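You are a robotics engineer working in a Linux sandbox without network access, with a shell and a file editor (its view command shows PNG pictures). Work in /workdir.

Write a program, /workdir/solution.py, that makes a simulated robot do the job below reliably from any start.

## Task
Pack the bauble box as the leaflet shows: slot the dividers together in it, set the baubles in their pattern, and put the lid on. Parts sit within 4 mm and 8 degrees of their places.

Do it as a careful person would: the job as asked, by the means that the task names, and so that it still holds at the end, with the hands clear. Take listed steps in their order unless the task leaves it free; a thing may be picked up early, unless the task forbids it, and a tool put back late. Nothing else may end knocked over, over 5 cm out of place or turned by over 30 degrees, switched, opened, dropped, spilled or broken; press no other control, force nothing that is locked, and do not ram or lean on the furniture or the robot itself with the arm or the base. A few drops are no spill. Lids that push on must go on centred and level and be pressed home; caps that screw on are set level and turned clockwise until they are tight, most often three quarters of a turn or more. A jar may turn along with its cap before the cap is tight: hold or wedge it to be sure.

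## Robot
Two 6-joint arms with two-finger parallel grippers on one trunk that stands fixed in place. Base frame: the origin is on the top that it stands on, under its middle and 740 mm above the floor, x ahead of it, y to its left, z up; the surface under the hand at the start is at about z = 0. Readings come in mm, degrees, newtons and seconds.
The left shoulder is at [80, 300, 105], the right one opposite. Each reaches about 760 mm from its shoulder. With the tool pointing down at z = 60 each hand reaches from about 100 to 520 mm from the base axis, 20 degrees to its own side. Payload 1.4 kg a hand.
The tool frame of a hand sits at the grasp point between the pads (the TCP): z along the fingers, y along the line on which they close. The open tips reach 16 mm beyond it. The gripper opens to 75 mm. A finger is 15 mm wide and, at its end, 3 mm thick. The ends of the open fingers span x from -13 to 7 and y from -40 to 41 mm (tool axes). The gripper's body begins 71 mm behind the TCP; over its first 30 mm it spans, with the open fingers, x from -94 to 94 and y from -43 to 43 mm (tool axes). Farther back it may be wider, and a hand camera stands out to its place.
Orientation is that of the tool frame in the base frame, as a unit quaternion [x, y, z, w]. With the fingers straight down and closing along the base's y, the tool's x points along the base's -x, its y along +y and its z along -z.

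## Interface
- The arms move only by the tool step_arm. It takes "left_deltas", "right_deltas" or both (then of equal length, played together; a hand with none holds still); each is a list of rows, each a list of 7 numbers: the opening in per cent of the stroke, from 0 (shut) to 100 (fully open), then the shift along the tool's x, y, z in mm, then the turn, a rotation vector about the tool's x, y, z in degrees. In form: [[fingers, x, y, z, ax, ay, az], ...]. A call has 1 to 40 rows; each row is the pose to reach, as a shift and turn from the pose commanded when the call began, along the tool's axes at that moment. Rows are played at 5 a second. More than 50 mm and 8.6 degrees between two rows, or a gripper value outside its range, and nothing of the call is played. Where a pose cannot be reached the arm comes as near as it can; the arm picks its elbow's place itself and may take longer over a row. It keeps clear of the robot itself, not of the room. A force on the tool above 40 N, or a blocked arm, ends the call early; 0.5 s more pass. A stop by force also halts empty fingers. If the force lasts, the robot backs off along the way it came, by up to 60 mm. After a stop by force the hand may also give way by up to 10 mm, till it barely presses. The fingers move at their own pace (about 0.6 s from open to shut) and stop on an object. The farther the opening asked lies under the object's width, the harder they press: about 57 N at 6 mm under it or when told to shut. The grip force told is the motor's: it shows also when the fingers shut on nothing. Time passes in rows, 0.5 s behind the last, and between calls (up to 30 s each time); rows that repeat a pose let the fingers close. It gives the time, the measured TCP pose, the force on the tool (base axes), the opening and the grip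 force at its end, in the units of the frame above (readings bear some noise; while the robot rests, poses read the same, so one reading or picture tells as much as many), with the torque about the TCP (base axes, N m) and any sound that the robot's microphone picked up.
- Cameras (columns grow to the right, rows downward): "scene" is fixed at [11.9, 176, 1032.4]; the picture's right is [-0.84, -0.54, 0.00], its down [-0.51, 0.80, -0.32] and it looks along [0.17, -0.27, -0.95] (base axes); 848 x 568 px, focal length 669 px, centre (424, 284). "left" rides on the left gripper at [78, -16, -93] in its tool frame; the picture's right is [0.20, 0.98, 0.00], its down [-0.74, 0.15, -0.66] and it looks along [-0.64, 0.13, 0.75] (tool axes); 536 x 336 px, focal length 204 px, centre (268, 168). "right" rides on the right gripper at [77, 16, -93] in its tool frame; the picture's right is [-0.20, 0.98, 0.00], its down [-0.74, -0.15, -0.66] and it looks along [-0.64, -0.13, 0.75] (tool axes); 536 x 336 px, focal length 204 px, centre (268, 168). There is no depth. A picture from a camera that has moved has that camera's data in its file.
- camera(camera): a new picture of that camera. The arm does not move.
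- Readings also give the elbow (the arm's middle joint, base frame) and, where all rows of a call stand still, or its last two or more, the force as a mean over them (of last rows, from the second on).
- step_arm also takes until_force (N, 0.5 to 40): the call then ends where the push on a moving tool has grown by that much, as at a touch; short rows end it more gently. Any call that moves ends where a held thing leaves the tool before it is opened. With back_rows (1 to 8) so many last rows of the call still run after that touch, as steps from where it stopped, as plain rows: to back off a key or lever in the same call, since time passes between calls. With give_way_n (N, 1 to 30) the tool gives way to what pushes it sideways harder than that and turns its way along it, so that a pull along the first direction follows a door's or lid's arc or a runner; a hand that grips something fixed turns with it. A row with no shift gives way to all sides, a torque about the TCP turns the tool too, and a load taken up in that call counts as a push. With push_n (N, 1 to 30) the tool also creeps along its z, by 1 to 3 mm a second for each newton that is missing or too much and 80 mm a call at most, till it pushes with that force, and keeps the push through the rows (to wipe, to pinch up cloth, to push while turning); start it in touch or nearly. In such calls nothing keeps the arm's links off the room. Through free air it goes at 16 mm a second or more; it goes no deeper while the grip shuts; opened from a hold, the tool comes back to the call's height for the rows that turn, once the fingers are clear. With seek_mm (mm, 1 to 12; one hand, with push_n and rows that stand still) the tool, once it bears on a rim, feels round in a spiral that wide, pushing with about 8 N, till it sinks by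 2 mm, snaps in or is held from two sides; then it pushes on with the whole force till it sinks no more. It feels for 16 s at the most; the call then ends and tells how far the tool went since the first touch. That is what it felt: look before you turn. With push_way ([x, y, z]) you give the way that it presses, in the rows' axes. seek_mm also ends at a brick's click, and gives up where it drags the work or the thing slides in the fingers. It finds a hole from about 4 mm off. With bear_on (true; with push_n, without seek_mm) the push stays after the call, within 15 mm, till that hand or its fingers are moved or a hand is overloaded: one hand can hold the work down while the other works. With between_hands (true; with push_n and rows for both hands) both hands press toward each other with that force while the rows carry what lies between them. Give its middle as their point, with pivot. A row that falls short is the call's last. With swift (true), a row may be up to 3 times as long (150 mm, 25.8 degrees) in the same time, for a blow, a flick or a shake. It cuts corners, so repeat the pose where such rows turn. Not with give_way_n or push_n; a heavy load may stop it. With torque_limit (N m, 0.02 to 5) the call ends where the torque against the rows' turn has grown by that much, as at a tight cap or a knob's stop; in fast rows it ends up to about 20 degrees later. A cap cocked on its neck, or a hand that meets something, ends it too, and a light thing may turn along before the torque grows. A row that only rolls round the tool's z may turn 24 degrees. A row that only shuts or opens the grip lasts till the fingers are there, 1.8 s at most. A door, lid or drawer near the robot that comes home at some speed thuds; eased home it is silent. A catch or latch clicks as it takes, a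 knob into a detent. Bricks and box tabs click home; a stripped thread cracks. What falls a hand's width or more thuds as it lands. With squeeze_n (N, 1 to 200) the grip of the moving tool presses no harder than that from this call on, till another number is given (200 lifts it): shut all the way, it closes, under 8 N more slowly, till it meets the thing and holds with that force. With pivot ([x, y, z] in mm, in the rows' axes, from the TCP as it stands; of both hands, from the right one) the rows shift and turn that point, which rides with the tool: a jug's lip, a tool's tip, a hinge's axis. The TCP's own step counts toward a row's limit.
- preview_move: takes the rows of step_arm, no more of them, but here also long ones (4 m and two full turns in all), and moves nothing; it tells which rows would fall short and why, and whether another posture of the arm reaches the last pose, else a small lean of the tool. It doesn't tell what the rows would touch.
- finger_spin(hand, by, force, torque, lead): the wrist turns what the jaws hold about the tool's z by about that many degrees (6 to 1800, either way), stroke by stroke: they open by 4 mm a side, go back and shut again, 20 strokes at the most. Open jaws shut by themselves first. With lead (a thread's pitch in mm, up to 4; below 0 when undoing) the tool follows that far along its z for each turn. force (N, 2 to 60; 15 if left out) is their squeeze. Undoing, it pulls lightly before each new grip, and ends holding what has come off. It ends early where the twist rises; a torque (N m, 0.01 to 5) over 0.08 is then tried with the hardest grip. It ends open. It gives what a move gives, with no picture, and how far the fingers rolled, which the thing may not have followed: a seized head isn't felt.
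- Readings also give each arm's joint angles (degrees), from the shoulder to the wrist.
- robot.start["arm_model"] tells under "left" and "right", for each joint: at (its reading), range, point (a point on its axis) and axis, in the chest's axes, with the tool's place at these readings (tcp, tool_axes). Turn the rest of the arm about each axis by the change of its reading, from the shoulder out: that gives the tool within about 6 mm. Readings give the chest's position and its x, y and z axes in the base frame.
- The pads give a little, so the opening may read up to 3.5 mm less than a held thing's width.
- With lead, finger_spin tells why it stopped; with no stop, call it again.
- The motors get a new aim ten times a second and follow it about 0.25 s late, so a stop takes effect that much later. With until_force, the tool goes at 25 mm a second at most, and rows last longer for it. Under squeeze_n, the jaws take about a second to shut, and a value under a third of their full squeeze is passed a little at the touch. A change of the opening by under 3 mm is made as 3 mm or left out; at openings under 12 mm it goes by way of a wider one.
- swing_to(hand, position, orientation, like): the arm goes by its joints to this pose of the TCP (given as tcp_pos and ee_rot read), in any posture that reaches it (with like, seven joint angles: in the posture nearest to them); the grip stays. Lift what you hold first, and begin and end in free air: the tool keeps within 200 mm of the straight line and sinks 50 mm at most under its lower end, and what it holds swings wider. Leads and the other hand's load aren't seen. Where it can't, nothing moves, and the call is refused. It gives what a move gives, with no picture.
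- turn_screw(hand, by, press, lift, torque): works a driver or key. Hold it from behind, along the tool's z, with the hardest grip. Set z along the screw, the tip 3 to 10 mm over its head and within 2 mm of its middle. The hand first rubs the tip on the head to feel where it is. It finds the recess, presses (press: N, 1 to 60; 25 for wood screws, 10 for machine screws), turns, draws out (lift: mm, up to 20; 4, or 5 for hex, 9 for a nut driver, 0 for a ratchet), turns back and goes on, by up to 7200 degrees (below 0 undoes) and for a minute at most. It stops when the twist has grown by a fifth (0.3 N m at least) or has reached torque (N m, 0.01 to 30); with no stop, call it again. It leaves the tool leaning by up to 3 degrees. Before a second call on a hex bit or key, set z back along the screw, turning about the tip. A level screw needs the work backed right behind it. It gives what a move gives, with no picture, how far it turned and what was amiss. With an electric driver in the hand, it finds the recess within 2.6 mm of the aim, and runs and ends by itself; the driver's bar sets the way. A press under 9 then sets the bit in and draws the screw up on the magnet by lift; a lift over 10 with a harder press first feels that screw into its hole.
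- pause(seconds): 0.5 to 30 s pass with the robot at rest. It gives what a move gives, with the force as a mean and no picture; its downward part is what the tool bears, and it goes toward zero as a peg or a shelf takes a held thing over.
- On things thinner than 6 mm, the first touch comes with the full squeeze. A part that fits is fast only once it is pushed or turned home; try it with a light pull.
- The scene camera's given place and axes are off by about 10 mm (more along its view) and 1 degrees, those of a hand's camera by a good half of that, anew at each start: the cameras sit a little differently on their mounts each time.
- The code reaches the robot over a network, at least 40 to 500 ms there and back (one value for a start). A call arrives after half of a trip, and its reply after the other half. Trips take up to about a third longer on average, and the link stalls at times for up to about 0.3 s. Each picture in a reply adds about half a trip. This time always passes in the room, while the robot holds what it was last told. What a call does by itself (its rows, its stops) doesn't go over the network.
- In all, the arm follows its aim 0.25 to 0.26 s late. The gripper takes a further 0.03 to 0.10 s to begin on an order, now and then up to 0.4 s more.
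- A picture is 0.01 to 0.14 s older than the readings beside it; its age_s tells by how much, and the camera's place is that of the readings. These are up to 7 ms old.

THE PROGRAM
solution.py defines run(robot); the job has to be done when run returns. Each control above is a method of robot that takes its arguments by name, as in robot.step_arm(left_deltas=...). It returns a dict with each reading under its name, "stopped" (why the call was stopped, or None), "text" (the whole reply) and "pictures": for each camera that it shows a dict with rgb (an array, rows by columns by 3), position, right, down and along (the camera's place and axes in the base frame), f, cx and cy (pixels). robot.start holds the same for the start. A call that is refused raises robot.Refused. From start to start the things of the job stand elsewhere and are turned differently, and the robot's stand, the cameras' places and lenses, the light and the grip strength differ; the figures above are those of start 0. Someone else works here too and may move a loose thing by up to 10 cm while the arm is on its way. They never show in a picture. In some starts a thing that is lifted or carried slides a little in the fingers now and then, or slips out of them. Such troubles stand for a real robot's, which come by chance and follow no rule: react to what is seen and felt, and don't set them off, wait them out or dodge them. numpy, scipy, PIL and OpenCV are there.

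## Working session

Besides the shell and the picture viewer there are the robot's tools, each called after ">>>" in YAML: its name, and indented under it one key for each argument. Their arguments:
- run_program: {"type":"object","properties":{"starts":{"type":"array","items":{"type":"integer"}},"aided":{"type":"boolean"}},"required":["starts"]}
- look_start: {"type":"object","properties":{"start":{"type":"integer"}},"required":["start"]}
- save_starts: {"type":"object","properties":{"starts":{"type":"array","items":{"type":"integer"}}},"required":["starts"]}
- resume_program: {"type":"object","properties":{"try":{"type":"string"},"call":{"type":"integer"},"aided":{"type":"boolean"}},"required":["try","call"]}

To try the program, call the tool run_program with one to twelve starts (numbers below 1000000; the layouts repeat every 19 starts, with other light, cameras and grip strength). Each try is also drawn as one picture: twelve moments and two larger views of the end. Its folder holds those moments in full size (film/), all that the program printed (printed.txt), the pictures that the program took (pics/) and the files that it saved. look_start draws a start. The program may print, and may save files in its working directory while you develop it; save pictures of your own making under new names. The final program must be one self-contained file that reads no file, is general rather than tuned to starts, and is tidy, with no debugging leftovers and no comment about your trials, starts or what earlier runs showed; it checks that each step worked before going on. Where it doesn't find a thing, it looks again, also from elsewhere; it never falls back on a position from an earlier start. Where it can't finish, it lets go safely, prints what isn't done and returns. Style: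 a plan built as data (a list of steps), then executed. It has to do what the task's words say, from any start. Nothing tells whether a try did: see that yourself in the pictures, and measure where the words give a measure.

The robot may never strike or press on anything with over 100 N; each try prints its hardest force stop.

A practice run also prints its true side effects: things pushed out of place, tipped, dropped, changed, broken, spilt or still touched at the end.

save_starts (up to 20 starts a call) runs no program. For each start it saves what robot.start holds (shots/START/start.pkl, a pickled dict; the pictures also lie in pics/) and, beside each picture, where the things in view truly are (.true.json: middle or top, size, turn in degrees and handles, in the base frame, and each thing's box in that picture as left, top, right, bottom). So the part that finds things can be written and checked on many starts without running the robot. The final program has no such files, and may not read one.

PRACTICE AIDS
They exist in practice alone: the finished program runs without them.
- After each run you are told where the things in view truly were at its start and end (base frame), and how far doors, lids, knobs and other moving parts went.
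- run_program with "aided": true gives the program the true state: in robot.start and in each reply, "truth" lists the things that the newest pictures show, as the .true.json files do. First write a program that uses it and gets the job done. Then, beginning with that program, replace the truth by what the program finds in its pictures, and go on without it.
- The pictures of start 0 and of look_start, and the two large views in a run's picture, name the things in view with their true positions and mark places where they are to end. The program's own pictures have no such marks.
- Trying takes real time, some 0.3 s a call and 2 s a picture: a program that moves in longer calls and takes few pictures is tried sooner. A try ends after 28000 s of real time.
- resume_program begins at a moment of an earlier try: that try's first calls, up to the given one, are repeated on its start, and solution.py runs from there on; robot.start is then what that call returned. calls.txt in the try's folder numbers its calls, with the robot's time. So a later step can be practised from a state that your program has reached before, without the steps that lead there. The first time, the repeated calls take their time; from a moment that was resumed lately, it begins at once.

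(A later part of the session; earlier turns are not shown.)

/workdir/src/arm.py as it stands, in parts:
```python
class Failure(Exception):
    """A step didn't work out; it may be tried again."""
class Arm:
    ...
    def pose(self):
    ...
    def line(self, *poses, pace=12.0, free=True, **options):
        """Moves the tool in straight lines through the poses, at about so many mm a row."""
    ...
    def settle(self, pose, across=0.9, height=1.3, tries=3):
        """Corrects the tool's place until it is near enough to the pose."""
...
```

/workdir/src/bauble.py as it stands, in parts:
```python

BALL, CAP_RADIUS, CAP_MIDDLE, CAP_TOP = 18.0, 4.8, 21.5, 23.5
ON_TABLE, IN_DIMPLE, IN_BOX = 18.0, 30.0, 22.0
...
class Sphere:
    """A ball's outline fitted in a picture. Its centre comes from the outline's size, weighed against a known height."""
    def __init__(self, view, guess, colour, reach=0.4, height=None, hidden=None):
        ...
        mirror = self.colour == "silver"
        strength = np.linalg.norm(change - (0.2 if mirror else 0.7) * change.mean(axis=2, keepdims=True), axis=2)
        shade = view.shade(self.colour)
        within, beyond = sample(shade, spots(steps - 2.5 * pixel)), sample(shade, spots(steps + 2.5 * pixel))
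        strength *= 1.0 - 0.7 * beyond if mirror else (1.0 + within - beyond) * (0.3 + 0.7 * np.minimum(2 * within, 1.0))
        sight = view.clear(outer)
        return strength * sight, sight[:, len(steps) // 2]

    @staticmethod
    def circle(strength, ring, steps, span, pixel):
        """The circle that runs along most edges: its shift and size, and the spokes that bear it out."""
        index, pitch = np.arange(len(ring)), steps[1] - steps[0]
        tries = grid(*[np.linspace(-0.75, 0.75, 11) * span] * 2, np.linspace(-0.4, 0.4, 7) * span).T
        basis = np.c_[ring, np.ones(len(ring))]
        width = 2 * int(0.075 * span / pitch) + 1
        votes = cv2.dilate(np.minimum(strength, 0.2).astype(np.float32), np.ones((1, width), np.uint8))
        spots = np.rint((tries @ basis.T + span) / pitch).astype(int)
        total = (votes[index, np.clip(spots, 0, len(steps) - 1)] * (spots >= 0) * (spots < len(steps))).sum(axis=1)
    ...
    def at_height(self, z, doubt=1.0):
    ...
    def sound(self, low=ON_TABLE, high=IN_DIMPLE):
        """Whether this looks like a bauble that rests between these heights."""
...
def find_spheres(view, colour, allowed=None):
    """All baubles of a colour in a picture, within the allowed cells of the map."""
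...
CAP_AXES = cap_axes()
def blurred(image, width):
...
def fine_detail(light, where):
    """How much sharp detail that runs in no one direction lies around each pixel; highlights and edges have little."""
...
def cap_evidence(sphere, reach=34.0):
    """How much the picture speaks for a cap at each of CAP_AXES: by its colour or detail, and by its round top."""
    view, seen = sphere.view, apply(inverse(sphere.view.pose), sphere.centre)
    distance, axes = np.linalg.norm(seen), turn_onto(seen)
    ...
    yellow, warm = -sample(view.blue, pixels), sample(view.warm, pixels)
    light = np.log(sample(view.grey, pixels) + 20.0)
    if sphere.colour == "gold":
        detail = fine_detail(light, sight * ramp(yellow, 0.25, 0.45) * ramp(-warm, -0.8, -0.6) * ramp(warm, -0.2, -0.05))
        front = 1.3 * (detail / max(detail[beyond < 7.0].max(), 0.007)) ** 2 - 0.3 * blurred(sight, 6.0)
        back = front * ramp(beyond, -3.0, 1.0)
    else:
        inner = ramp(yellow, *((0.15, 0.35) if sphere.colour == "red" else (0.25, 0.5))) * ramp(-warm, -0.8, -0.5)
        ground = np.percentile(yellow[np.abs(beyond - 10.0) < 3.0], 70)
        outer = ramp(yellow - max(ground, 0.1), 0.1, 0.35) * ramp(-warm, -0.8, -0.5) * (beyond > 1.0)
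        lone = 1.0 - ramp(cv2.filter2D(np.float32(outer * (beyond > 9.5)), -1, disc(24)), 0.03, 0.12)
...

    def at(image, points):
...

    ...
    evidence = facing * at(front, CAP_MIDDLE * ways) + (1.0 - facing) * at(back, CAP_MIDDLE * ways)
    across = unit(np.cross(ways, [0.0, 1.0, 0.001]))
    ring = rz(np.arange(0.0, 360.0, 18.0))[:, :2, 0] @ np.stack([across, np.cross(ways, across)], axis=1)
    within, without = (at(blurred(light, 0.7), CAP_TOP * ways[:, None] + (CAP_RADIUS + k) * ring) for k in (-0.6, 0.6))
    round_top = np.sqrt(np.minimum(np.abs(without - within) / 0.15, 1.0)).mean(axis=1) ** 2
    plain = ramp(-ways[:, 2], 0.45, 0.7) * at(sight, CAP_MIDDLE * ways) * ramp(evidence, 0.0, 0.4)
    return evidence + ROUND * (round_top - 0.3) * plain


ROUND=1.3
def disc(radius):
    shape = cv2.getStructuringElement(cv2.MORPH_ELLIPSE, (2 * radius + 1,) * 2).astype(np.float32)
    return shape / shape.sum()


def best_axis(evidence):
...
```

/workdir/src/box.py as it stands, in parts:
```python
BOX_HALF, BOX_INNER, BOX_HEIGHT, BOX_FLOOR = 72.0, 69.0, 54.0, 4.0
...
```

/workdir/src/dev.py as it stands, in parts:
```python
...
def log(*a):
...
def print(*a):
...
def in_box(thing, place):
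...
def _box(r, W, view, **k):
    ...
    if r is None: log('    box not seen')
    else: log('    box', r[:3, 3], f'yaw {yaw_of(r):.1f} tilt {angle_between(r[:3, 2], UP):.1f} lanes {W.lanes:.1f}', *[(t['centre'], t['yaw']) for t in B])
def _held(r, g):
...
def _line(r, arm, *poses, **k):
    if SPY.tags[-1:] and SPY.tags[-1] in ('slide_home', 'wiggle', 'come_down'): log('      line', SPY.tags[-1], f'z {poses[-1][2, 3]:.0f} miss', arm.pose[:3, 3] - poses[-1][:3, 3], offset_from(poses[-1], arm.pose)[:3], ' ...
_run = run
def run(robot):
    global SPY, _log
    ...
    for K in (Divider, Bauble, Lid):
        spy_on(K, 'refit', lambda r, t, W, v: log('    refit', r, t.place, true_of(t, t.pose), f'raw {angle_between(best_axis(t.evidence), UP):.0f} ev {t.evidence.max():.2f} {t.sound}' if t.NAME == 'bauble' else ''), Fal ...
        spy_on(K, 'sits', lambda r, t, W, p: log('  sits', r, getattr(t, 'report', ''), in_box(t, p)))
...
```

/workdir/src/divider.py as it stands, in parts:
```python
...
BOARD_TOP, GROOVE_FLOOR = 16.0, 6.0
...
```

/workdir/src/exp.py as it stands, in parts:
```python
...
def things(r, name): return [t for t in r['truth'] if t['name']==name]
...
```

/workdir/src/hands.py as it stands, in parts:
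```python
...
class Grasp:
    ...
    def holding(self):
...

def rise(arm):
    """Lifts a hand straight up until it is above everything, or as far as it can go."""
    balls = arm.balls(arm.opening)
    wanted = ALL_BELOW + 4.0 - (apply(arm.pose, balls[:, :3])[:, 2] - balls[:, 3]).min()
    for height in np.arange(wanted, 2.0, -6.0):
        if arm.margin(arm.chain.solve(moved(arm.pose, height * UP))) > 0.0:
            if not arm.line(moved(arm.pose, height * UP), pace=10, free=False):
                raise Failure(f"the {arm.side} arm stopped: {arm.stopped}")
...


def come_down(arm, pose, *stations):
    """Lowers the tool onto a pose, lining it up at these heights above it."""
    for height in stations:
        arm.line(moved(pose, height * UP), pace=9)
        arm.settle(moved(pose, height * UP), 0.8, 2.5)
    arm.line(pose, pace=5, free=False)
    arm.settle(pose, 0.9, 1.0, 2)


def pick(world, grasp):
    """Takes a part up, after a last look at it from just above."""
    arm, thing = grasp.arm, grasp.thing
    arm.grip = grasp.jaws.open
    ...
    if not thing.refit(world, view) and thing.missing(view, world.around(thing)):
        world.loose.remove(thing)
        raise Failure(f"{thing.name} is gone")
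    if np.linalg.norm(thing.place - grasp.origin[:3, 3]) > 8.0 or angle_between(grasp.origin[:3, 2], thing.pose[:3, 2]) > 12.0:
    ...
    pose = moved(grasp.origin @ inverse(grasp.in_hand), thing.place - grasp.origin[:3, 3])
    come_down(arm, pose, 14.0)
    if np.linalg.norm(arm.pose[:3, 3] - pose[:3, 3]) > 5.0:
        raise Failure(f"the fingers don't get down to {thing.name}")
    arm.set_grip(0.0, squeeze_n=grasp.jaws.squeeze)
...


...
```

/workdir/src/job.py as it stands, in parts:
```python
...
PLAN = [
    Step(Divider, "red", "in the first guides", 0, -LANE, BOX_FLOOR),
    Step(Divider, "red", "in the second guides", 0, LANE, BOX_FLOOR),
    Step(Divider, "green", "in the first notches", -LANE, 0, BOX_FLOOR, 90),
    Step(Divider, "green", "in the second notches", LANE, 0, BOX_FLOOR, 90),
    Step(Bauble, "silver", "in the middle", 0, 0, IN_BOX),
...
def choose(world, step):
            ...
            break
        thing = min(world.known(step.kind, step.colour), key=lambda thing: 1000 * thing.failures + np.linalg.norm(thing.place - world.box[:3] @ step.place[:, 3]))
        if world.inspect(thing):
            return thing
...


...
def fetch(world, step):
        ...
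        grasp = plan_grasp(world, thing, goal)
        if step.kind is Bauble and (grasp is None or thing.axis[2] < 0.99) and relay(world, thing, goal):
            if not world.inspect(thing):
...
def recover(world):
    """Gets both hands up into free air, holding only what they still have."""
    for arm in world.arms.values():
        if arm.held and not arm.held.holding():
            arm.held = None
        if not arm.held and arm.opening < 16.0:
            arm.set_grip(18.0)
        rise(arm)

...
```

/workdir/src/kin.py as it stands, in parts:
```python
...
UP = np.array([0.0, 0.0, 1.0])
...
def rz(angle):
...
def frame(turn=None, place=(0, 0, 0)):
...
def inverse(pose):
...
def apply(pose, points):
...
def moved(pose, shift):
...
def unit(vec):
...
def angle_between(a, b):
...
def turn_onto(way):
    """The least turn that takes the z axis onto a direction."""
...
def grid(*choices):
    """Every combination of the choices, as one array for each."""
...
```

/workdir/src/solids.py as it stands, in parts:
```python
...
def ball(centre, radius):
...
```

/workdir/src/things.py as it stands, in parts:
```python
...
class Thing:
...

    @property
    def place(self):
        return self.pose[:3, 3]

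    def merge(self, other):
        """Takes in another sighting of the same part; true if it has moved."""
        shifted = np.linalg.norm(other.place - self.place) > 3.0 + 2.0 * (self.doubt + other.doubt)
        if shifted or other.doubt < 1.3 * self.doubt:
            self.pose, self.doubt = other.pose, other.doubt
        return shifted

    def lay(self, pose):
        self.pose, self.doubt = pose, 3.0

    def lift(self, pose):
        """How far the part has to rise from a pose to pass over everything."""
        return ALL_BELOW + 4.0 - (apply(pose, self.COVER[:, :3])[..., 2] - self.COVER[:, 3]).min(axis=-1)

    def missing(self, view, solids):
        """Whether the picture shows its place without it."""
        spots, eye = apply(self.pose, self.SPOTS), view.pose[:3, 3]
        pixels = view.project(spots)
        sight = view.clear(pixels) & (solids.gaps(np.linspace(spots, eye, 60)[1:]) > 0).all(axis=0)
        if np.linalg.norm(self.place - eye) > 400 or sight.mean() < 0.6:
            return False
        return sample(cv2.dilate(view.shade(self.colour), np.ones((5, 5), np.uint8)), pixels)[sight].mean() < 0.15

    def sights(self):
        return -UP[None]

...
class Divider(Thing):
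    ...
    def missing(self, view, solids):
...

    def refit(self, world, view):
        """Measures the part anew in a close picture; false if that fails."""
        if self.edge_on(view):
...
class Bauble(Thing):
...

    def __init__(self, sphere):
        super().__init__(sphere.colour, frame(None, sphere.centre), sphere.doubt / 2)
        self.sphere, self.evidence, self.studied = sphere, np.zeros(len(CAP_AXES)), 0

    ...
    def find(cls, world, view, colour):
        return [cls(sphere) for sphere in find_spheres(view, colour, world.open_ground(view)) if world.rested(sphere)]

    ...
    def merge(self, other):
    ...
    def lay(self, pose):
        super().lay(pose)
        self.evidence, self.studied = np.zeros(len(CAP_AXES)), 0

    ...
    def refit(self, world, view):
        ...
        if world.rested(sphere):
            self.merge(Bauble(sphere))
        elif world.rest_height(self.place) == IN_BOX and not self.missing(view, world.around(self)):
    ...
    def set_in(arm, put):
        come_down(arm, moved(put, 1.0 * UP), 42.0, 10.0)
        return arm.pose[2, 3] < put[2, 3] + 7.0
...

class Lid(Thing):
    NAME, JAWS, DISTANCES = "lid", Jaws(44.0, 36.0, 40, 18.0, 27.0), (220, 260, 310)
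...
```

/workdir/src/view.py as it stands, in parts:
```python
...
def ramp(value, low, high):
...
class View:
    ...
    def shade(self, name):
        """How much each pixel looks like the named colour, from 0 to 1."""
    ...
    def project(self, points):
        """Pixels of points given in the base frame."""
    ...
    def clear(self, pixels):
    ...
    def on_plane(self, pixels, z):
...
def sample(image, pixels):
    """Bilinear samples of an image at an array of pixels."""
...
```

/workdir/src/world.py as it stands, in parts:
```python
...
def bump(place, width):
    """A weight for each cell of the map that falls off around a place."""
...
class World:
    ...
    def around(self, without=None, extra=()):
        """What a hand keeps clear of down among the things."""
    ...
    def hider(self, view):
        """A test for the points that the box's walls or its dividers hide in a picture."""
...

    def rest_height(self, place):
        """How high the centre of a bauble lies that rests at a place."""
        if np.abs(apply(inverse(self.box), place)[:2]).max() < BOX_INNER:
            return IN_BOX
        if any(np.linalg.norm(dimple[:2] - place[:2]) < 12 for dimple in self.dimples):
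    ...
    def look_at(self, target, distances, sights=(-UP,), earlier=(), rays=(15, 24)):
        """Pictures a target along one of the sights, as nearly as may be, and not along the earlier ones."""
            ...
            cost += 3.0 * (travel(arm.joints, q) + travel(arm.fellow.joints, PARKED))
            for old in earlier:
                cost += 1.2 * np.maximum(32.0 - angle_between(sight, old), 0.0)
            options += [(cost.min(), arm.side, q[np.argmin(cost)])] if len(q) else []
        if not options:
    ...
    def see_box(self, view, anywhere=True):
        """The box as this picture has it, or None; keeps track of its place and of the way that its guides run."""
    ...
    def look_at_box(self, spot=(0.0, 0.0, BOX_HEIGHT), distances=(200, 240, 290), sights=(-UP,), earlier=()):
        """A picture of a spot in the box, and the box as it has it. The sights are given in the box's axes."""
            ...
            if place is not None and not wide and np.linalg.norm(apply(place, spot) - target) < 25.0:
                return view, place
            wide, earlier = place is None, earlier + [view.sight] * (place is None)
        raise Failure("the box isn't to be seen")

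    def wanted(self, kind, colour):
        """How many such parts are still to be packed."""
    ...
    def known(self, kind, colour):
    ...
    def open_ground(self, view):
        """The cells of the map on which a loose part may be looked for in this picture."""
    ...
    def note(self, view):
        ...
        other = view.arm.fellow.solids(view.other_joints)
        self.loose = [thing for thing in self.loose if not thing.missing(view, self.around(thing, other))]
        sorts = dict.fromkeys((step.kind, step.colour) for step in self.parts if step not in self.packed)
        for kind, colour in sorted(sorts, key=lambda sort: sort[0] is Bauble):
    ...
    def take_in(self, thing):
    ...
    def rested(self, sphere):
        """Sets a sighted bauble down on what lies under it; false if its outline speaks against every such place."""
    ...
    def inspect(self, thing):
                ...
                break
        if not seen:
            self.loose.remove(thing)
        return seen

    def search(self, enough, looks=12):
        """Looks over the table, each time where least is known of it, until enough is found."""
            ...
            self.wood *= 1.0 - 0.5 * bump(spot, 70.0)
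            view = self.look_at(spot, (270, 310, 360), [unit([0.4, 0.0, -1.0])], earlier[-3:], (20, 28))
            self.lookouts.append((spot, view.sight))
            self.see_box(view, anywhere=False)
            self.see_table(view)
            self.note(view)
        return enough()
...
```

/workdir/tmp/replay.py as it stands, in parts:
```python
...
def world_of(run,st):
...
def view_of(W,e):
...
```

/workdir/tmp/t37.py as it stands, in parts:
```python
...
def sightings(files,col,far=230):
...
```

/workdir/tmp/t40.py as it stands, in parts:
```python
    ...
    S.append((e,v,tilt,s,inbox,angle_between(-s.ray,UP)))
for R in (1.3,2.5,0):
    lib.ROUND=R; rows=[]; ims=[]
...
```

View /workdir/tmp/s.png

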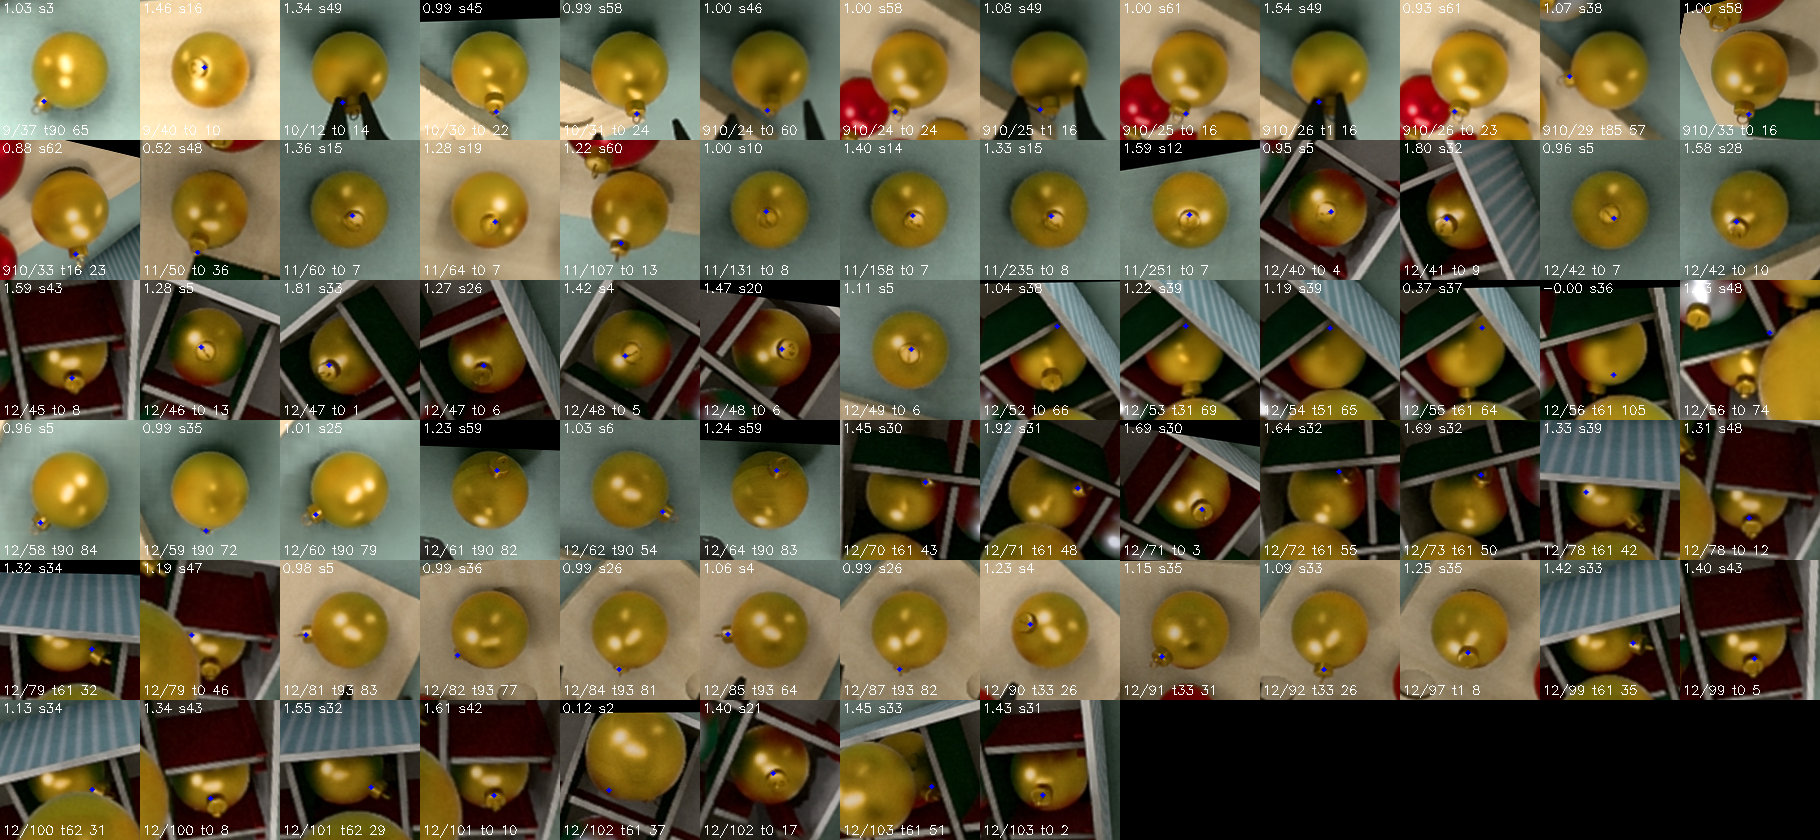

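```bash
cd /workdir && python3 - <<'EOF'
p='src/bauble.py'; s=open(p).read()
old=s[s.index('    across = unit(np.cross(ways, [0.0, 1.0, 0.001]))'):s.index('def disc(radius):')]
new='''    across = unit(np.cross(ways, [0.0, 1.0, 0.001]))
    ring = rz(np.arange(0.0, 360.0, 18.0))[:, :2, 0] @ np.stack([across, np.cross(ways, across)], axis=1)
    along = np.cross(ways[:, None], ring) @ [1, 1j, 0]
    down, right = np.gradient(blurred(light, P[0]) - P[1] * blurred(light, 3.0))
    runs = (down - 1j * right) ** 2 / (down ** 2 + right ** 2 + P[2] ** 2) * sight
    round_top = 0
    for z, r, w in P[4]:
        points = z * ways[:, None] + r * ring
        round_top += w * sum(at(blurred(part(runs), P[3]), points) * part((along / np.abs(along)) ** 2) for part in (np.real, np.imag)).mean(axis=1)
    plain = ramp(-ways[:, 2], 0.3, 0.6) * ramp(evidence, 0.0, 0.4)
    return evidence + P[5] * round_top * plain


'''
s=s.replace(old,new); open(p,'w').write(s)
EOF
cd tmp; cat > t41.py <<'EOF'
from t37 import *
import lib
def load(files,col):
  S=[]
  for e,v,tilt,c in sightings(files,col,225):
    inbox=e['box'] is not None and np.abs(apply(inverse(e['box']),c)[:2]).max()<69
    if e['held'] or inbox or tilt>2: continue
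    s=Sphere(v,c,col,.3)
    if not (s.sight>.95 and s.support>.55): continue
    s.centre=s.at_height(round(c[2]))
    if angle_between(-s.ray,UP)<50: S.append((e,v,tilt,s,inbox,angle_between(-s.ray,UP)))
  return S
if __name__=='__main__':
 S={c:load(['set1.pkl'],c) for c in ('gold','red','silver')}; print({c:len(S[c]) for c in S})
 for P in eval(sys.argv[1]):
  lib.P=P; print(P)
  for c in S:
    r=np.array([(sl,angle_between(best_axis(cap_evidence(s)),UP)) for e,v,tilt,s,inbox,sl in S[c][:70]])
    print('   ',c,*[np.percentile(r[(r[:,0]>=lo)&(r[:,0]<hi),1],[50,90,100]).round(1) for lo,hi in ((0,20),(20,35),(35,50))])
EOF
python3 t41.py "[(.7,0,.02,.7,[(23.5,4.8,1)],2),(.7,1,.02,.7,[(23.5,4.8,1)],2),(.7,1,.01,1.2,[(23.5,4.5,1)],2),(.7,1,.01,1.2,[(23.5,4.5,.6),(18,5,.4)],3),(.7,1,.01,1.2,[(22,4.8,1)],3)]"
```

```text
{'gold': 57, 'red': 70, 'silver': 9}
(0.7, 0, 0.02, 0.7, [(23.5, 4.8, 1)], 2)
    gold [4.4 6.6 9.8] [4.  6.1 6.8] [ 2.2  6.8 36.2]
    red [0.8 1.2 1.5] [1.1 1.4 2.7] [ 2.4  4.  88.7]
    silver [3.4 3.6 3.6] [3.6 4.7 4.9] [2.1 2.9 3.1]
(0.7, 1, 0.02, 0.7, [(23.5, 4.8, 1)], 2)
    gold [2.9 4.5 5.1] [2.9 4.1 4.9] [ 1.9  8.2 36.2]
    red [0.2 0.8 2.6] [1.2 1.4 2.6] [2.3 4.  4.7]
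    silver [0.6 0.6 0.6] [1.5 2.8 3.3] [2.8 3.7 4. ]
(0.7, 1, 0.01, 1.2, [(23.5, 4.5, 1)], 2)
    gold [3.2 4.3 4.8] [2.2 4.2 4.8] [ 2.7  8.6 36.2]
    red [0.5 1.  3.1] [1.1 1.5 1.7] [1.5 3.7 5.8]
    silver [0.7 0.7 0.7] [2.2 3.  3.2] [2.8 3.  3.1]
(0.7, 1, 0.01, 1.2, [(23.5, 4.5, 0.6), (18, 5, 0.4)], 3)
    gold [2.2 3.9 5. ] [2.3 2.9 3.2] [ 2.8  4.6 35.8]
    red [1.8 2.3 3.4] [0.7 1.5 2.4] [1.4 3.4 5.1]
    silver [0.8 1.  1. ] [1.4 2.5 2.7] [2.6 3.2 3.4]
(0.7, 1, 0.01, 1.2, [(22, 4.8, 1)], 3)
    gold [2.7 4.3 4.8] [1.7 4.  7.8] [ 2.7  8.2 35.9]
    red [1.3 1.9 3.1] [1.  1.7 2.4] [1.  4.5 8.9]
    silver [1.1 1.3 1.3] [2.9 4.1 4.5] [0.6 0.9 1. ]
```

```bash
cd /workdir/tmp; python3 t41.py "[(.7,1,.01,1.2,[(23.5,4.5,.6),(18,5,.4)],5),(.7,1,.02,.8,[(23.5,4.5,.6),(18,5,.4)],5),(.7,1,.02,.8,[(23.5,4.5,.5),(18,5,.5)],3),(.7,1,.02,.8,[(23.5,4.2,.5),(18,5.3,.5)],4)]"
```

```text
{'gold': 57, 'red': 70, 'silver': 9}
(0.7, 1, 0.01, 1.2, [(23.5, 4.5, 0.6), (18, 5, 0.4)], 5)
    gold [2.  3.8 5.1] [2.1 3.1 3.1] [ 2.1  3.9 24.2]
    red [2.  2.4 3.5] [0.7 1.3 2.5] [1.6 3.9 5.8]
    silver [0.8 1.  1.1] [1.5 2.5 2.8] [2.9 4.2 4.5]
(0.7, 1, 0.02, 0.8, [(23.5, 4.5, 0.6), (18, 5, 0.4)], 5)
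    gold [2.2 3.5 5.2] [2.2 3.3 4. ] [ 2.2  4.  28.5]
    red [1.1 1.9 3. ] [0.6 1.4 1.9] [2.5 4.4 6. ]
    silver [0.2 0.2 0.2] [1.6 2.9 3.3] [2.9 4.3 4.6]
(0.7, 1, 0.02, 0.8, [(23.5, 4.5, 0.5), (18, 5, 0.5)], 3)
    gold [2.3 4.  5.2] [2.2 3.5 3.7] [ 3.1  4.8 35.5]
    red [1.5 2.8 3.5] [1.1 2.4 3.3] [ 2.5  6.  11.6]
    silver [0.4 0.5 0.5] [1.5 3.1 3.4] [2.2 3.1 3.3]
(0.7, 1, 0.02, 0.8, [(23.5, 4.2, 0.5), (18, 5.3, 0.5)], 4)
    gold [2.4 3.7 4.4] [3.2 3.7 4.3] [ 3.4  4.5 31.6]
    red [1.5 4.4 4.6] [1.7 2.8 4.3] [ 2.6  6.5 11.8]
    silver [1.  1.1 1.1] [2.2 3.7 3.9] [2.3 3.2 3.4]
```

```bash
cd /workdir && python3 - <<'EOF'
p='src/bauble.py'; s=open(p).read()
old=s[s.index('    across = unit(np.cross(ways, [0.0, 1.0, 0.001]))'):s.index('def disc(radius):')]
new='''    across = unit(np.cross(ways, [0.0, 1.0, 0.001]))
    ring = rz(np.arange(0.0, 360.0, 18.0))[:, :2, 0] @ np.stack([across, np.cross(ways, across)], axis=1)
    along = np.exp(2j * np.angle(np.cross(ways[:, None], ring) @ [1, 1j, 0]))
    down, right = np.gradient(blurred(light, 0.7) - blurred(light, 3.0))
    runs = (down - 1j * right) ** 2 / (down ** 2 + right ** 2 + 0.02 ** 2) * sight
    rims = sum(weight * (at(blurred(part(runs), 0.8), height * ways[:, None] + radius * ring) * part(along)).mean(axis=1)
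               for height, radius, weight in CAP_RIMS for part in (np.real, np.imag))
    return evidence + rims * ramp(-ways[:, 2], 0.3, 0.6) * ramp(evidence, 0.0, 0.4)


'''
s=s.replace(old,new)
s=s.replace("BALL, CAP_RADIUS, CAP_MIDDLE, CAP_TOP = 18.0, 4.8, 21.5, 23.5","BALL, CAP_MIDDLE, CAP_RIMS = 18.0, 21.5, ((23.5, 4.5, 2.4), (18.0, 5.0, 1.6))")
s=s.replace("and by its round top.","and by its two rims.")
open(p,'w').write(s)
EOF
grep -n "CAP_TOP\|CAP_RADIUS" src/*.py; cd tmp; sed -i 's/for R in (1.3,2.5,0)/for R in (1.3,)/' t40.py; python3 t40.py silver; cp s.png ov1.png; python3 t40.py red;  python3 t40.py gold; python3 sheet.py 12 "[28,33,34,39,45,47]" 1.2 3; python3 -c "
import cv2,numpy as np
a,b=cv2.imread('s.png'),cv2.imread('ov1.png'); w=max(a.shape[1],b.shape[1]); cv2.imwrite('s.png',np.vstack([np.pad(x,((0,0),(0,w-x.shape[1]),(0,0))) for x in (a,b)]))"
```

```text
1.3 slant 0 2 err [0.23 0.24 0.25 0.26] ev [2.44 2.44 2.45]
1.3 slant 20 7 err [2.07 3.24 3.71 4.39] ev [1.4  1.53 1.75]
1.3 slant 40 2 err [2.11 2.17 2.2  2.23] ev [1.61 1.63 1.7 ]
1.3 slant 0 15 err [1.07 1.46 1.84 2.9 ] ev [1.58 1.86 2.99]
1.3 slant 20 40 err [0.81 1.44 1.99 3.47] ev [1.47 1.77 2.36]
1.3 slant 40 62 err [ 3.16  4.17  4.94 59.06] ev [0.76 1.11 1.58]
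1.3 slant 0 28 err [2.28 3.29 3.62 5.27] ev [1.9  2.14 2.33]
1.3 slant 20 22 err [1.3  2.52 2.79 3.8 ] ev [1.39 1.7  2.02]
1.3 slant 40 32 err [ 3.88  4.62  7.47 33.06] ev [0.52 1.15 1.61]
```

View /workdir/tmp/s.png

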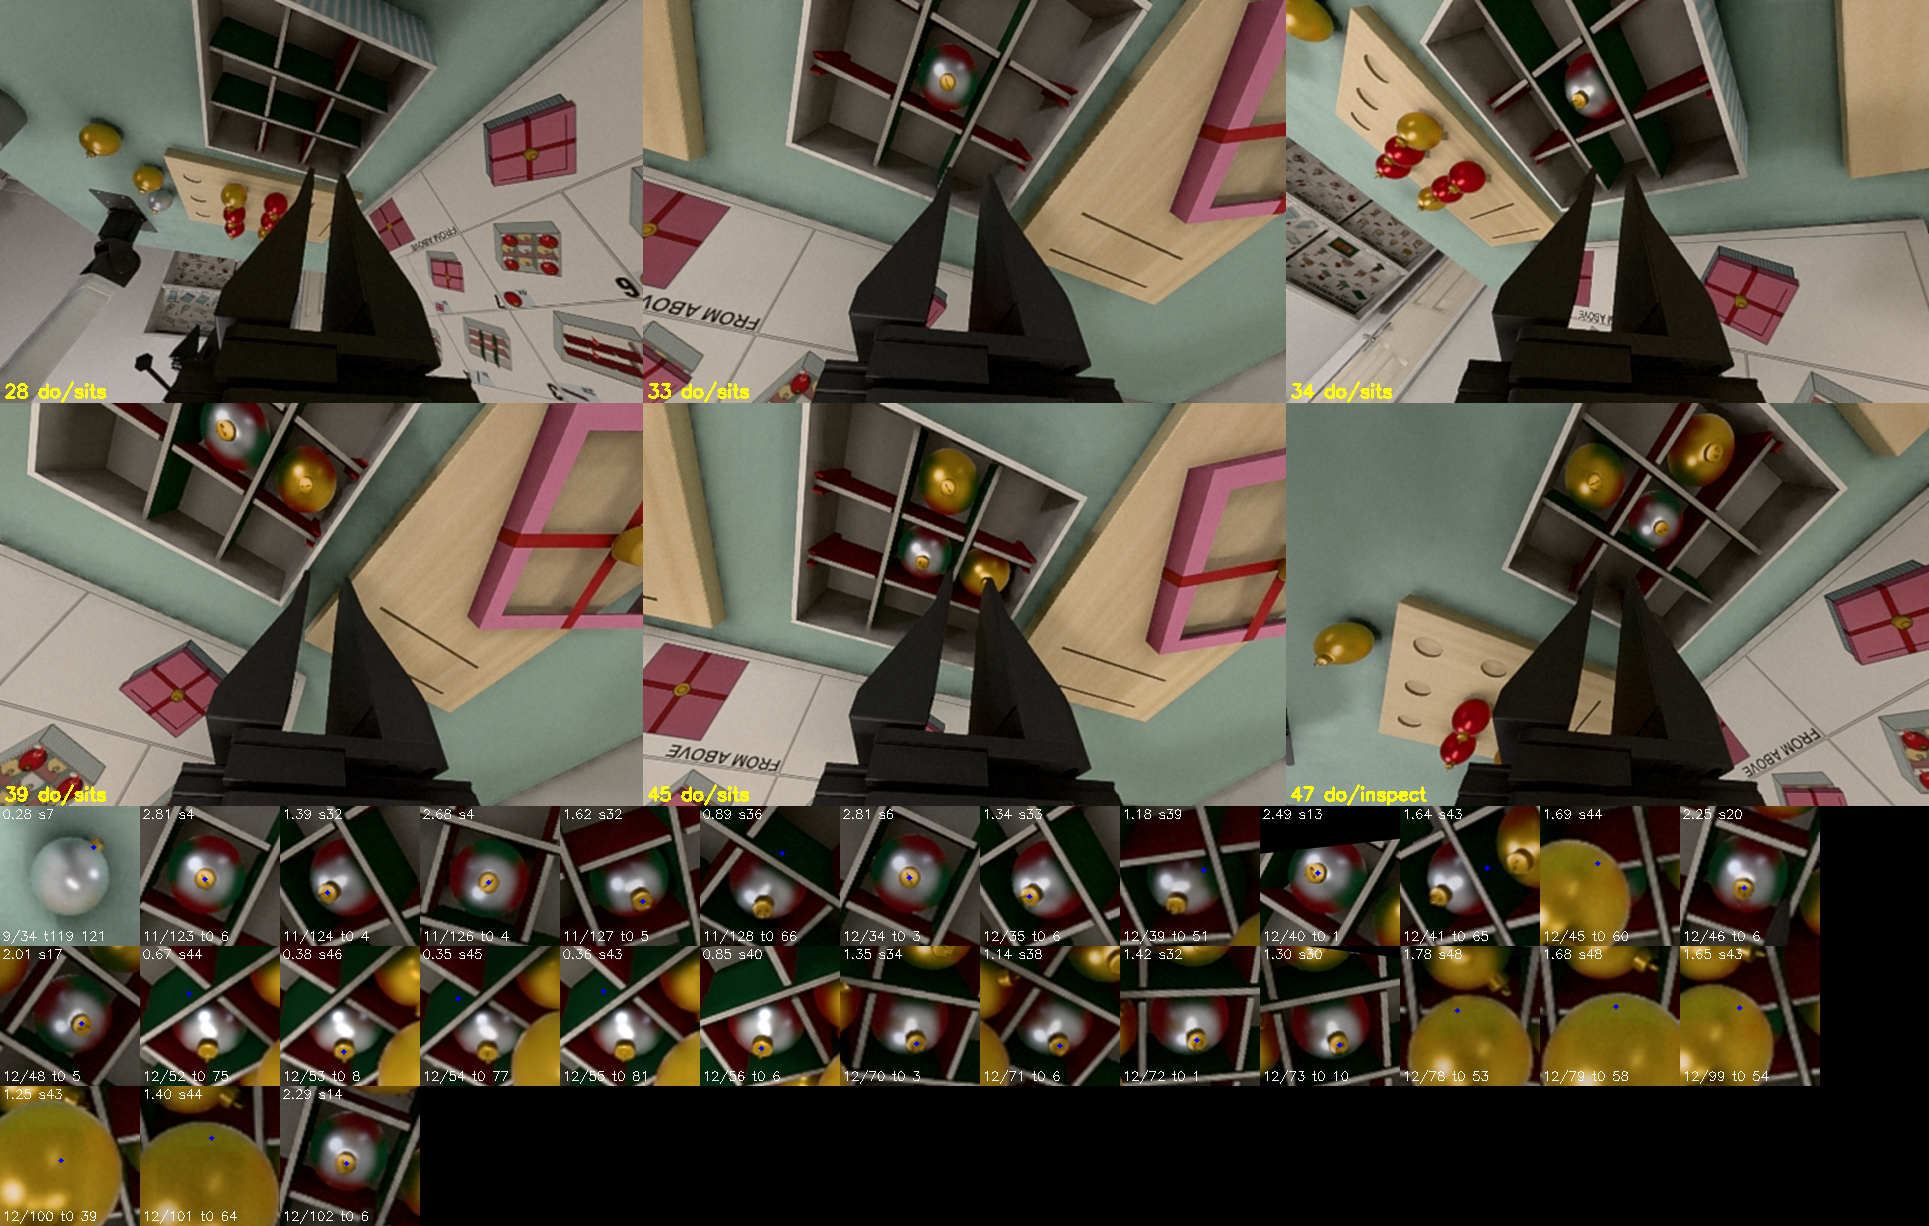

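```bash
cd /workdir && python3 - <<'EOF'
p='src/bauble.py'; s=open(p).read()
s=s.replace('''    light = np.log(sample(view.grey, pixels) + 20.0)
    if sphere.colour == "gold":
        detail = fine_detail(light, sight * ramp(yellow, 0.25, 0.45) * ramp(-warm, -0.8, -0.6) * ramp(warm, -0.2, -0.05))
''','''    light, golden = np.log(sample(view.grey, pixels) + 20.0), ramp(-warm, -0.8, -0.55) * ramp(warm, -0.2, -0.05)
    if sphere.colour == "gold":
        detail = fine_detail(light, sight * ramp(yellow, 0.25, 0.45) * golden)
''')
s=s.replace('''(0.25, 0.5))) * ramp(-warm, -0.8, -0.5)''','''(0.25, 0.5))) * golden''')
s=s.replace('''0.1, 0.35) * ramp(-warm, -0.8, -0.5) * (beyond > 1.0)''','''0.1, 0.35) * golden * (beyond > 1.0)''')
s+='''

def occupant(view, centre, hidden):
    """The colour of the bauble in a cell of the box, if the picture shows one there."""
    pixels = view.project(centre + grid(range(-9, 10, 2), range(-9, 10, 2), (0,)).T)
    sight = view.clear(pixels) & ~hidden(view.on_plane(pixels, BOX_FLOOR + 0.5))
    if sight.mean() < 0.8:
        return None
    for colour in ("red", "gold"):
        if sample(view.shade(colour), pixels)[sight].mean() > 0.5:
            return colour
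    return "silver" if np.log(sample(view.top, pixels)[sight] + 10.0).std() > 0.22 else None
'''
open(p,'w').write(s)

p='src/things.py'; s=open(p).read()
old=s[s.index('''    def refit(self, world, view):
        """Measures its place, and adds'''):s.index('''    @staticmethod
    def holds():
        """Holds by the cap''')]
new='''    @property
    def tilt(self):
        return angle_between(self.axis, UP)

    def sights(self):
        """From above at first; then toward the cap, which can be placed well only against the ball."""
        return -unit(1.1 * UP + self.axis)[None]

    def refit(self, world, view):
        """Measures its place, and adds to the evidence on where its cap points."""
        sphere, boxed = Sphere(view, self.place, self.colour, 0.3, hidden=world.hider(view)), world.in_box(self.place)
        self.sound = sphere.sound(ON_TABLE, BOARD_TOP + BALL), round(sphere.sight, 2), round(sphere.support, 2), round(float(sphere.filled), 2)
        if world.rested(sphere):
            self.merge(Bauble(sphere))
        elif boxed and not self.missing(view, world.around(self)):
            sphere.centre = self.place
        else:
            return False
        if not boxed or angle_between(sphere.ray, -UP) < 30.0:
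            self.evidence = self.evidence + cap_evidence(sphere, 24.0 if boxed else 34.0)
        axis = best_axis(self.evidence) if self.evidence.any() else self.axis
        upright = angle_between(axis, UP) < (5.0 if world.rest_height(self.place) == IN_DIMPLE else 15.0)
        self.pose, self.doubt = frame(turn_onto(UP if upright else axis), sphere.centre), sphere.doubt / 2
        return True

    def sure(self):
        return self.evidence.max() > 1.7

'''
s=s.replace(old,new)
s=s.replace("self.sphere, self.evidence, self.studied = sphere, np.zeros(len(CAP_AXES)), 0","self.evidence = np.zeros(len(CAP_AXES))")
s=s.replace("self.evidence, self.studied = np.zeros(len(CAP_AXES)), 0","self.evidence = np.zeros(len(CAP_AXES))")
old=s[s.index('''        come_down(arm, moved(put, 1.0 * UP), 42.0, 10.0)'''):s.index('class Lid(Thing)')]
new='''        return come_down(arm, moved(put, 1.0 * UP), 42.0, 10.0)

    def sits(self, world, place):
        """Whether its cap stands up over the middle of its cell."""
        evidence, earlier = 0.0, []
        for _ in range(3):
            view, box = world.look_at_box(place[:3, 3], self.DISTANCES, earlier=earlier)
            earlier.append(view.sight)
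            self.lay(box @ place)
            sphere = Sphere(view, self.place, self.colour)
            sphere.centre = self.place
            evidence = evidence + cap_evidence(sphere, 16.0)
            self.report = angle_between(best_axis(evidence), UP), evidence.max()
            if evidence.max() > 1.5 and CAP_MIDDLE * np.linalg.norm(best_axis(evidence)[:2]) < 3.8:
                return True
        return False


'''
s=s.replace(old,new)
open(p,'w').write(s)

p='src/world.py'; s=open(p).read()
s=s.replace('''    def rest_height(self, place):
        """How high the centre of a bauble lies that rests at a place."""
        if np.abs(apply(inverse(self.box), place)[:2]).max() < BOX_INNER:
''','''    def in_box(self, place):
        return np.abs(apply(inverse(self.box), place)[:2]).max() < BOX_INNER

    def rest_height(self, place):
        """How high the centre of a bauble lies that rests at a place."""
        if self.in_box(place):
''')
s=s.replace('''            for old in earlier:
                cost += 1.2 * np.maximum(32.0 - angle_between(sight, old), 0.0)
''','''            for old in earlier:
                cost += 1.2 * np.maximum((12.0 if self.box is not None and self.in_box(target) else 32.0) - angle_between(sight, old), 0.0)
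''')
s=s.replace('''                return view, place
            wide,''','''                self.see_cells(view, place)
                return view, place
            wide,''')
s=s.replace('''    def wanted(self, kind, colour):''','''    def see_cells(self, view, box):
        """Takes note of baubles that have fallen into the box."""
        if self.wanted(Divider, "green") == 0:
            for step in self.parts:
                if step.kind is Bauble and step not in self.packed:
                    centre = apply(box, step.place[:3, 3])
                    colour = occupant(view, centre, self.hider(view))
                    if colour:
                        self.take_in(Bauble(colour, frame(None, centre), 3.0))

    def lose(self, thing):
        """Forgets a part that isn't where it was; it is looked for around there."""
        self.loose = [other for other in self.loose if other is not thing]
        self.unseen += bump(thing.place, 90.0)

    def wanted(self, kind, colour):''')
s=s.replace('''        self.loose = [thing for thing in self.loose if not thing.missing(view, self.around(thing, other))]
''','''        for thing in self.loose:
            if thing.missing(view, self.around(thing, other)):
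                self.lose(thing)
''')
s=s.replace('''        if not seen:
            self.loose.remove(thing)
''','''        if not seen:
            self.lose(thing)
''')
s=s.replace('''            view = self.look_at(spot, (270, 310, 360), [unit([0.4, 0.0, -1.0])], earlier[-3:], (20, 28))
''','''            try:
                view = self.look_at(spot, (270, 310, 360), [unit([0.4, 0.0, -1.0])], earlier[-3:], (20, 28))
            except Failure:
                continue
''')
open(p,'w').write(s)

p='src/things.py'; s=open(p).read()
s=s.replace('''    def __init__(self, sphere):
        super().__init__(sphere.colour, frame(None, sphere.centre), sphere.doubt / 2)
''','''    def __init__(self, colour, pose, doubt):
        super().__init__(colour, pose, doubt)
''')
s=s.replace('''        return [cls(sphere) for sphere in find_spheres(view, colour, world.open_ground(view)) if world.rested(sphere)]''','''        return [cls(colour, frame(None, sphere.centre), sphere.doubt / 2)
                for sphere in find_spheres(view, colour, world.open_ground(view)) if world.rested(sphere)]''')
s=s.replace("self.merge(Bauble(sphere))","self.merge(Bauble(self.colour, frame(None, sphere.centre), sphere.doubt / 2))")
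open(p,'w').write(s)

p='src/hands.py'; s=open(p).read()
old=s[s.index('def come_down('):s.index('def pick(')]
new='''def come_down(arm, pose, *stations):
    """Lowers the tool onto a pose, lining it up at these heights above it; false if something is in the way."""
    for height in (*stations, 0.0):
        stage = moved(pose, height * UP)
        arm.line(stage, pace=9 if height else 5, free=height > 12.0)
        if arm.pose[2, 3] > stage[2, 3] + 8.0:
            return False
        arm.settle(stage, *((0.8, 2.5, 3) if height else (0.9, 1.5, 2)))
    return np.linalg.norm(arm.pose[:3, 3] - pose[:3, 3]) < 5.5


'''
s=s.replace(old,new)
s=s.replace('''    come_down(arm, pose, 14.0)
    if np.linalg.norm(arm.pose[:3, 3] - pose[:3, 3]) > 5.0:
''','''    if not come_down(arm, pose, 14.0):
''')
s=s.replace('''        world.loose.remove(thing)
        raise Failure(f"{thing.name} is gone")''','''        world.lose(thing)
        raise Failure(f"{thing.name} is gone")''')
open(p,'w').write(s)

p='src/job.py'; s=open(p).read()
s=s.replace('''        thing = min(world.known(step.kind, step.colour), key=lambda thing: 1000 * thing.failures + np.linalg.norm(thing.place - world.box[:3] @ step.place[:, 3]))
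''','''        known, goal = world.known(step.kind, step.colour), apply(world.box, step.place[:3, 3])
        strays = [thing for thing in known if world.in_box(thing.place)]
        thing = min(strays or known, key=lambda thing: 1000 * thing.failures + np.linalg.norm(thing.place - goal))
''')
s=s.replace("thing.axis[2] < 0.99) and relay","thing.tilt > 20.0) and relay")
s=s.replace('''        if arm.held and not arm.held.holding():
            arm.held = None
''','''        if arm.held and not arm.held.holding():
            arm.held.thing.lay(arm.pose @ arm.held.in_hand)
            world.lose(arm.held.thing)
            arm.held, dropped = None, True
''')
s=s.replace('''    """Gets both hands up into free air, holding only what they still have."""
''','''    """Gets both hands up into free air, holding only what they still have, and looks for what was dropped."""
    dropped = False
''')
s=s.replace('''        rise(arm)


def do(''','''        rise(arm)
    if dropped:
        world.look_at_box()
        world.search(world.all_known)


def do(''')
open(p,'w').write(s)
p='src/dev.py'; s=open(p).read()
s=s.replace('''f'raw {angle_between(best_axis(t.evidence), UP):.0f} ev {t.evidence.max():.2f} {t.sound}' ''','''f'raw {angle_between(best_axis(t.evidence), UP):.0f} ev {t.evidence.max():.2f} ' + ' '.join(map(str, t.sound))''')
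s=s.replace("if SPY.tags[-1:] and SPY.tags[-1] in ('slide_home', 'wiggle', 'come_down'):","if SPY.tags[-1:] and SPY.tags[-1] in ('slide_home', 'wiggle', 'come_down') and np.abs(arm.pose[:3, 3] - poses[-1][:3, 3]).max() > 3.5:")
s=s.replace("else: log('    box',","elif not B or np.linalg.norm(r[:2, 3] - B[0]['centre'][:2]) > 2 or abs(r[2, 3]) > 1.5: log('    box',")
open(p,'w').write(s)
EOF
./build.sh src/dev.py; cd tmp; cat > t42.py <<'EOF'
from replay import *
L,W=world_of(12,8)
for s in PLAN[:4]: W.packed[s]=None
for k in (28,33,34,39,40,45,46,47,101,102):
    v=view_of(W,L[k]); W.box=L[k]['box']; b=W.see_box(v); h=W.hider(v); o=[]
    for s in PLAN[4:13]:
        c=apply(b,s.place[:3,3]); px=v.project(c+grid(range(-9,10,2),range(-9,10,2),(0,)).T); sight=v.clear(px)&~h(v.on_plane(px,4.5))
        o.append(f"{occupant(v,c,h)}({np.log(sample(v.top,px)[sight]+10).std():.2f})" if sight.mean()>.8 else '-')
    print(k,*o)
EOF
python3 t42.py
```

```text
2224 solution.py
28 - silver(0.23) - - - - - - silver(0.24)
33 silver(0.28) None(0.04) - None(0.06) - None(0.03) - None(0.06) -
34 silver(0.45) None(0.08) - - - - - - -
39 silver(0.30) gold(0.21) - - None(0.06) - - None(0.10) None(0.04)
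40 - - - - - - - - -
45 silver(0.36) gold(0.28) gold(0.21) None(0.07) - None(0.03) None(0.06) None(0.10) -
46 silver(0.45) gold(0.21) gold(0.35) - - None(0.08) - - -
47 silver(0.33) gold(0.25) gold(0.20) - None(0.02) - - - None(0.03)
101 silver(0.32) gold(0.26) gold(0.19) None(0.06) - None(0.05) - None(0.07) -
102 silver(0.55) gold(0.35) gold(0.45) - - None(0.09) - - -
```

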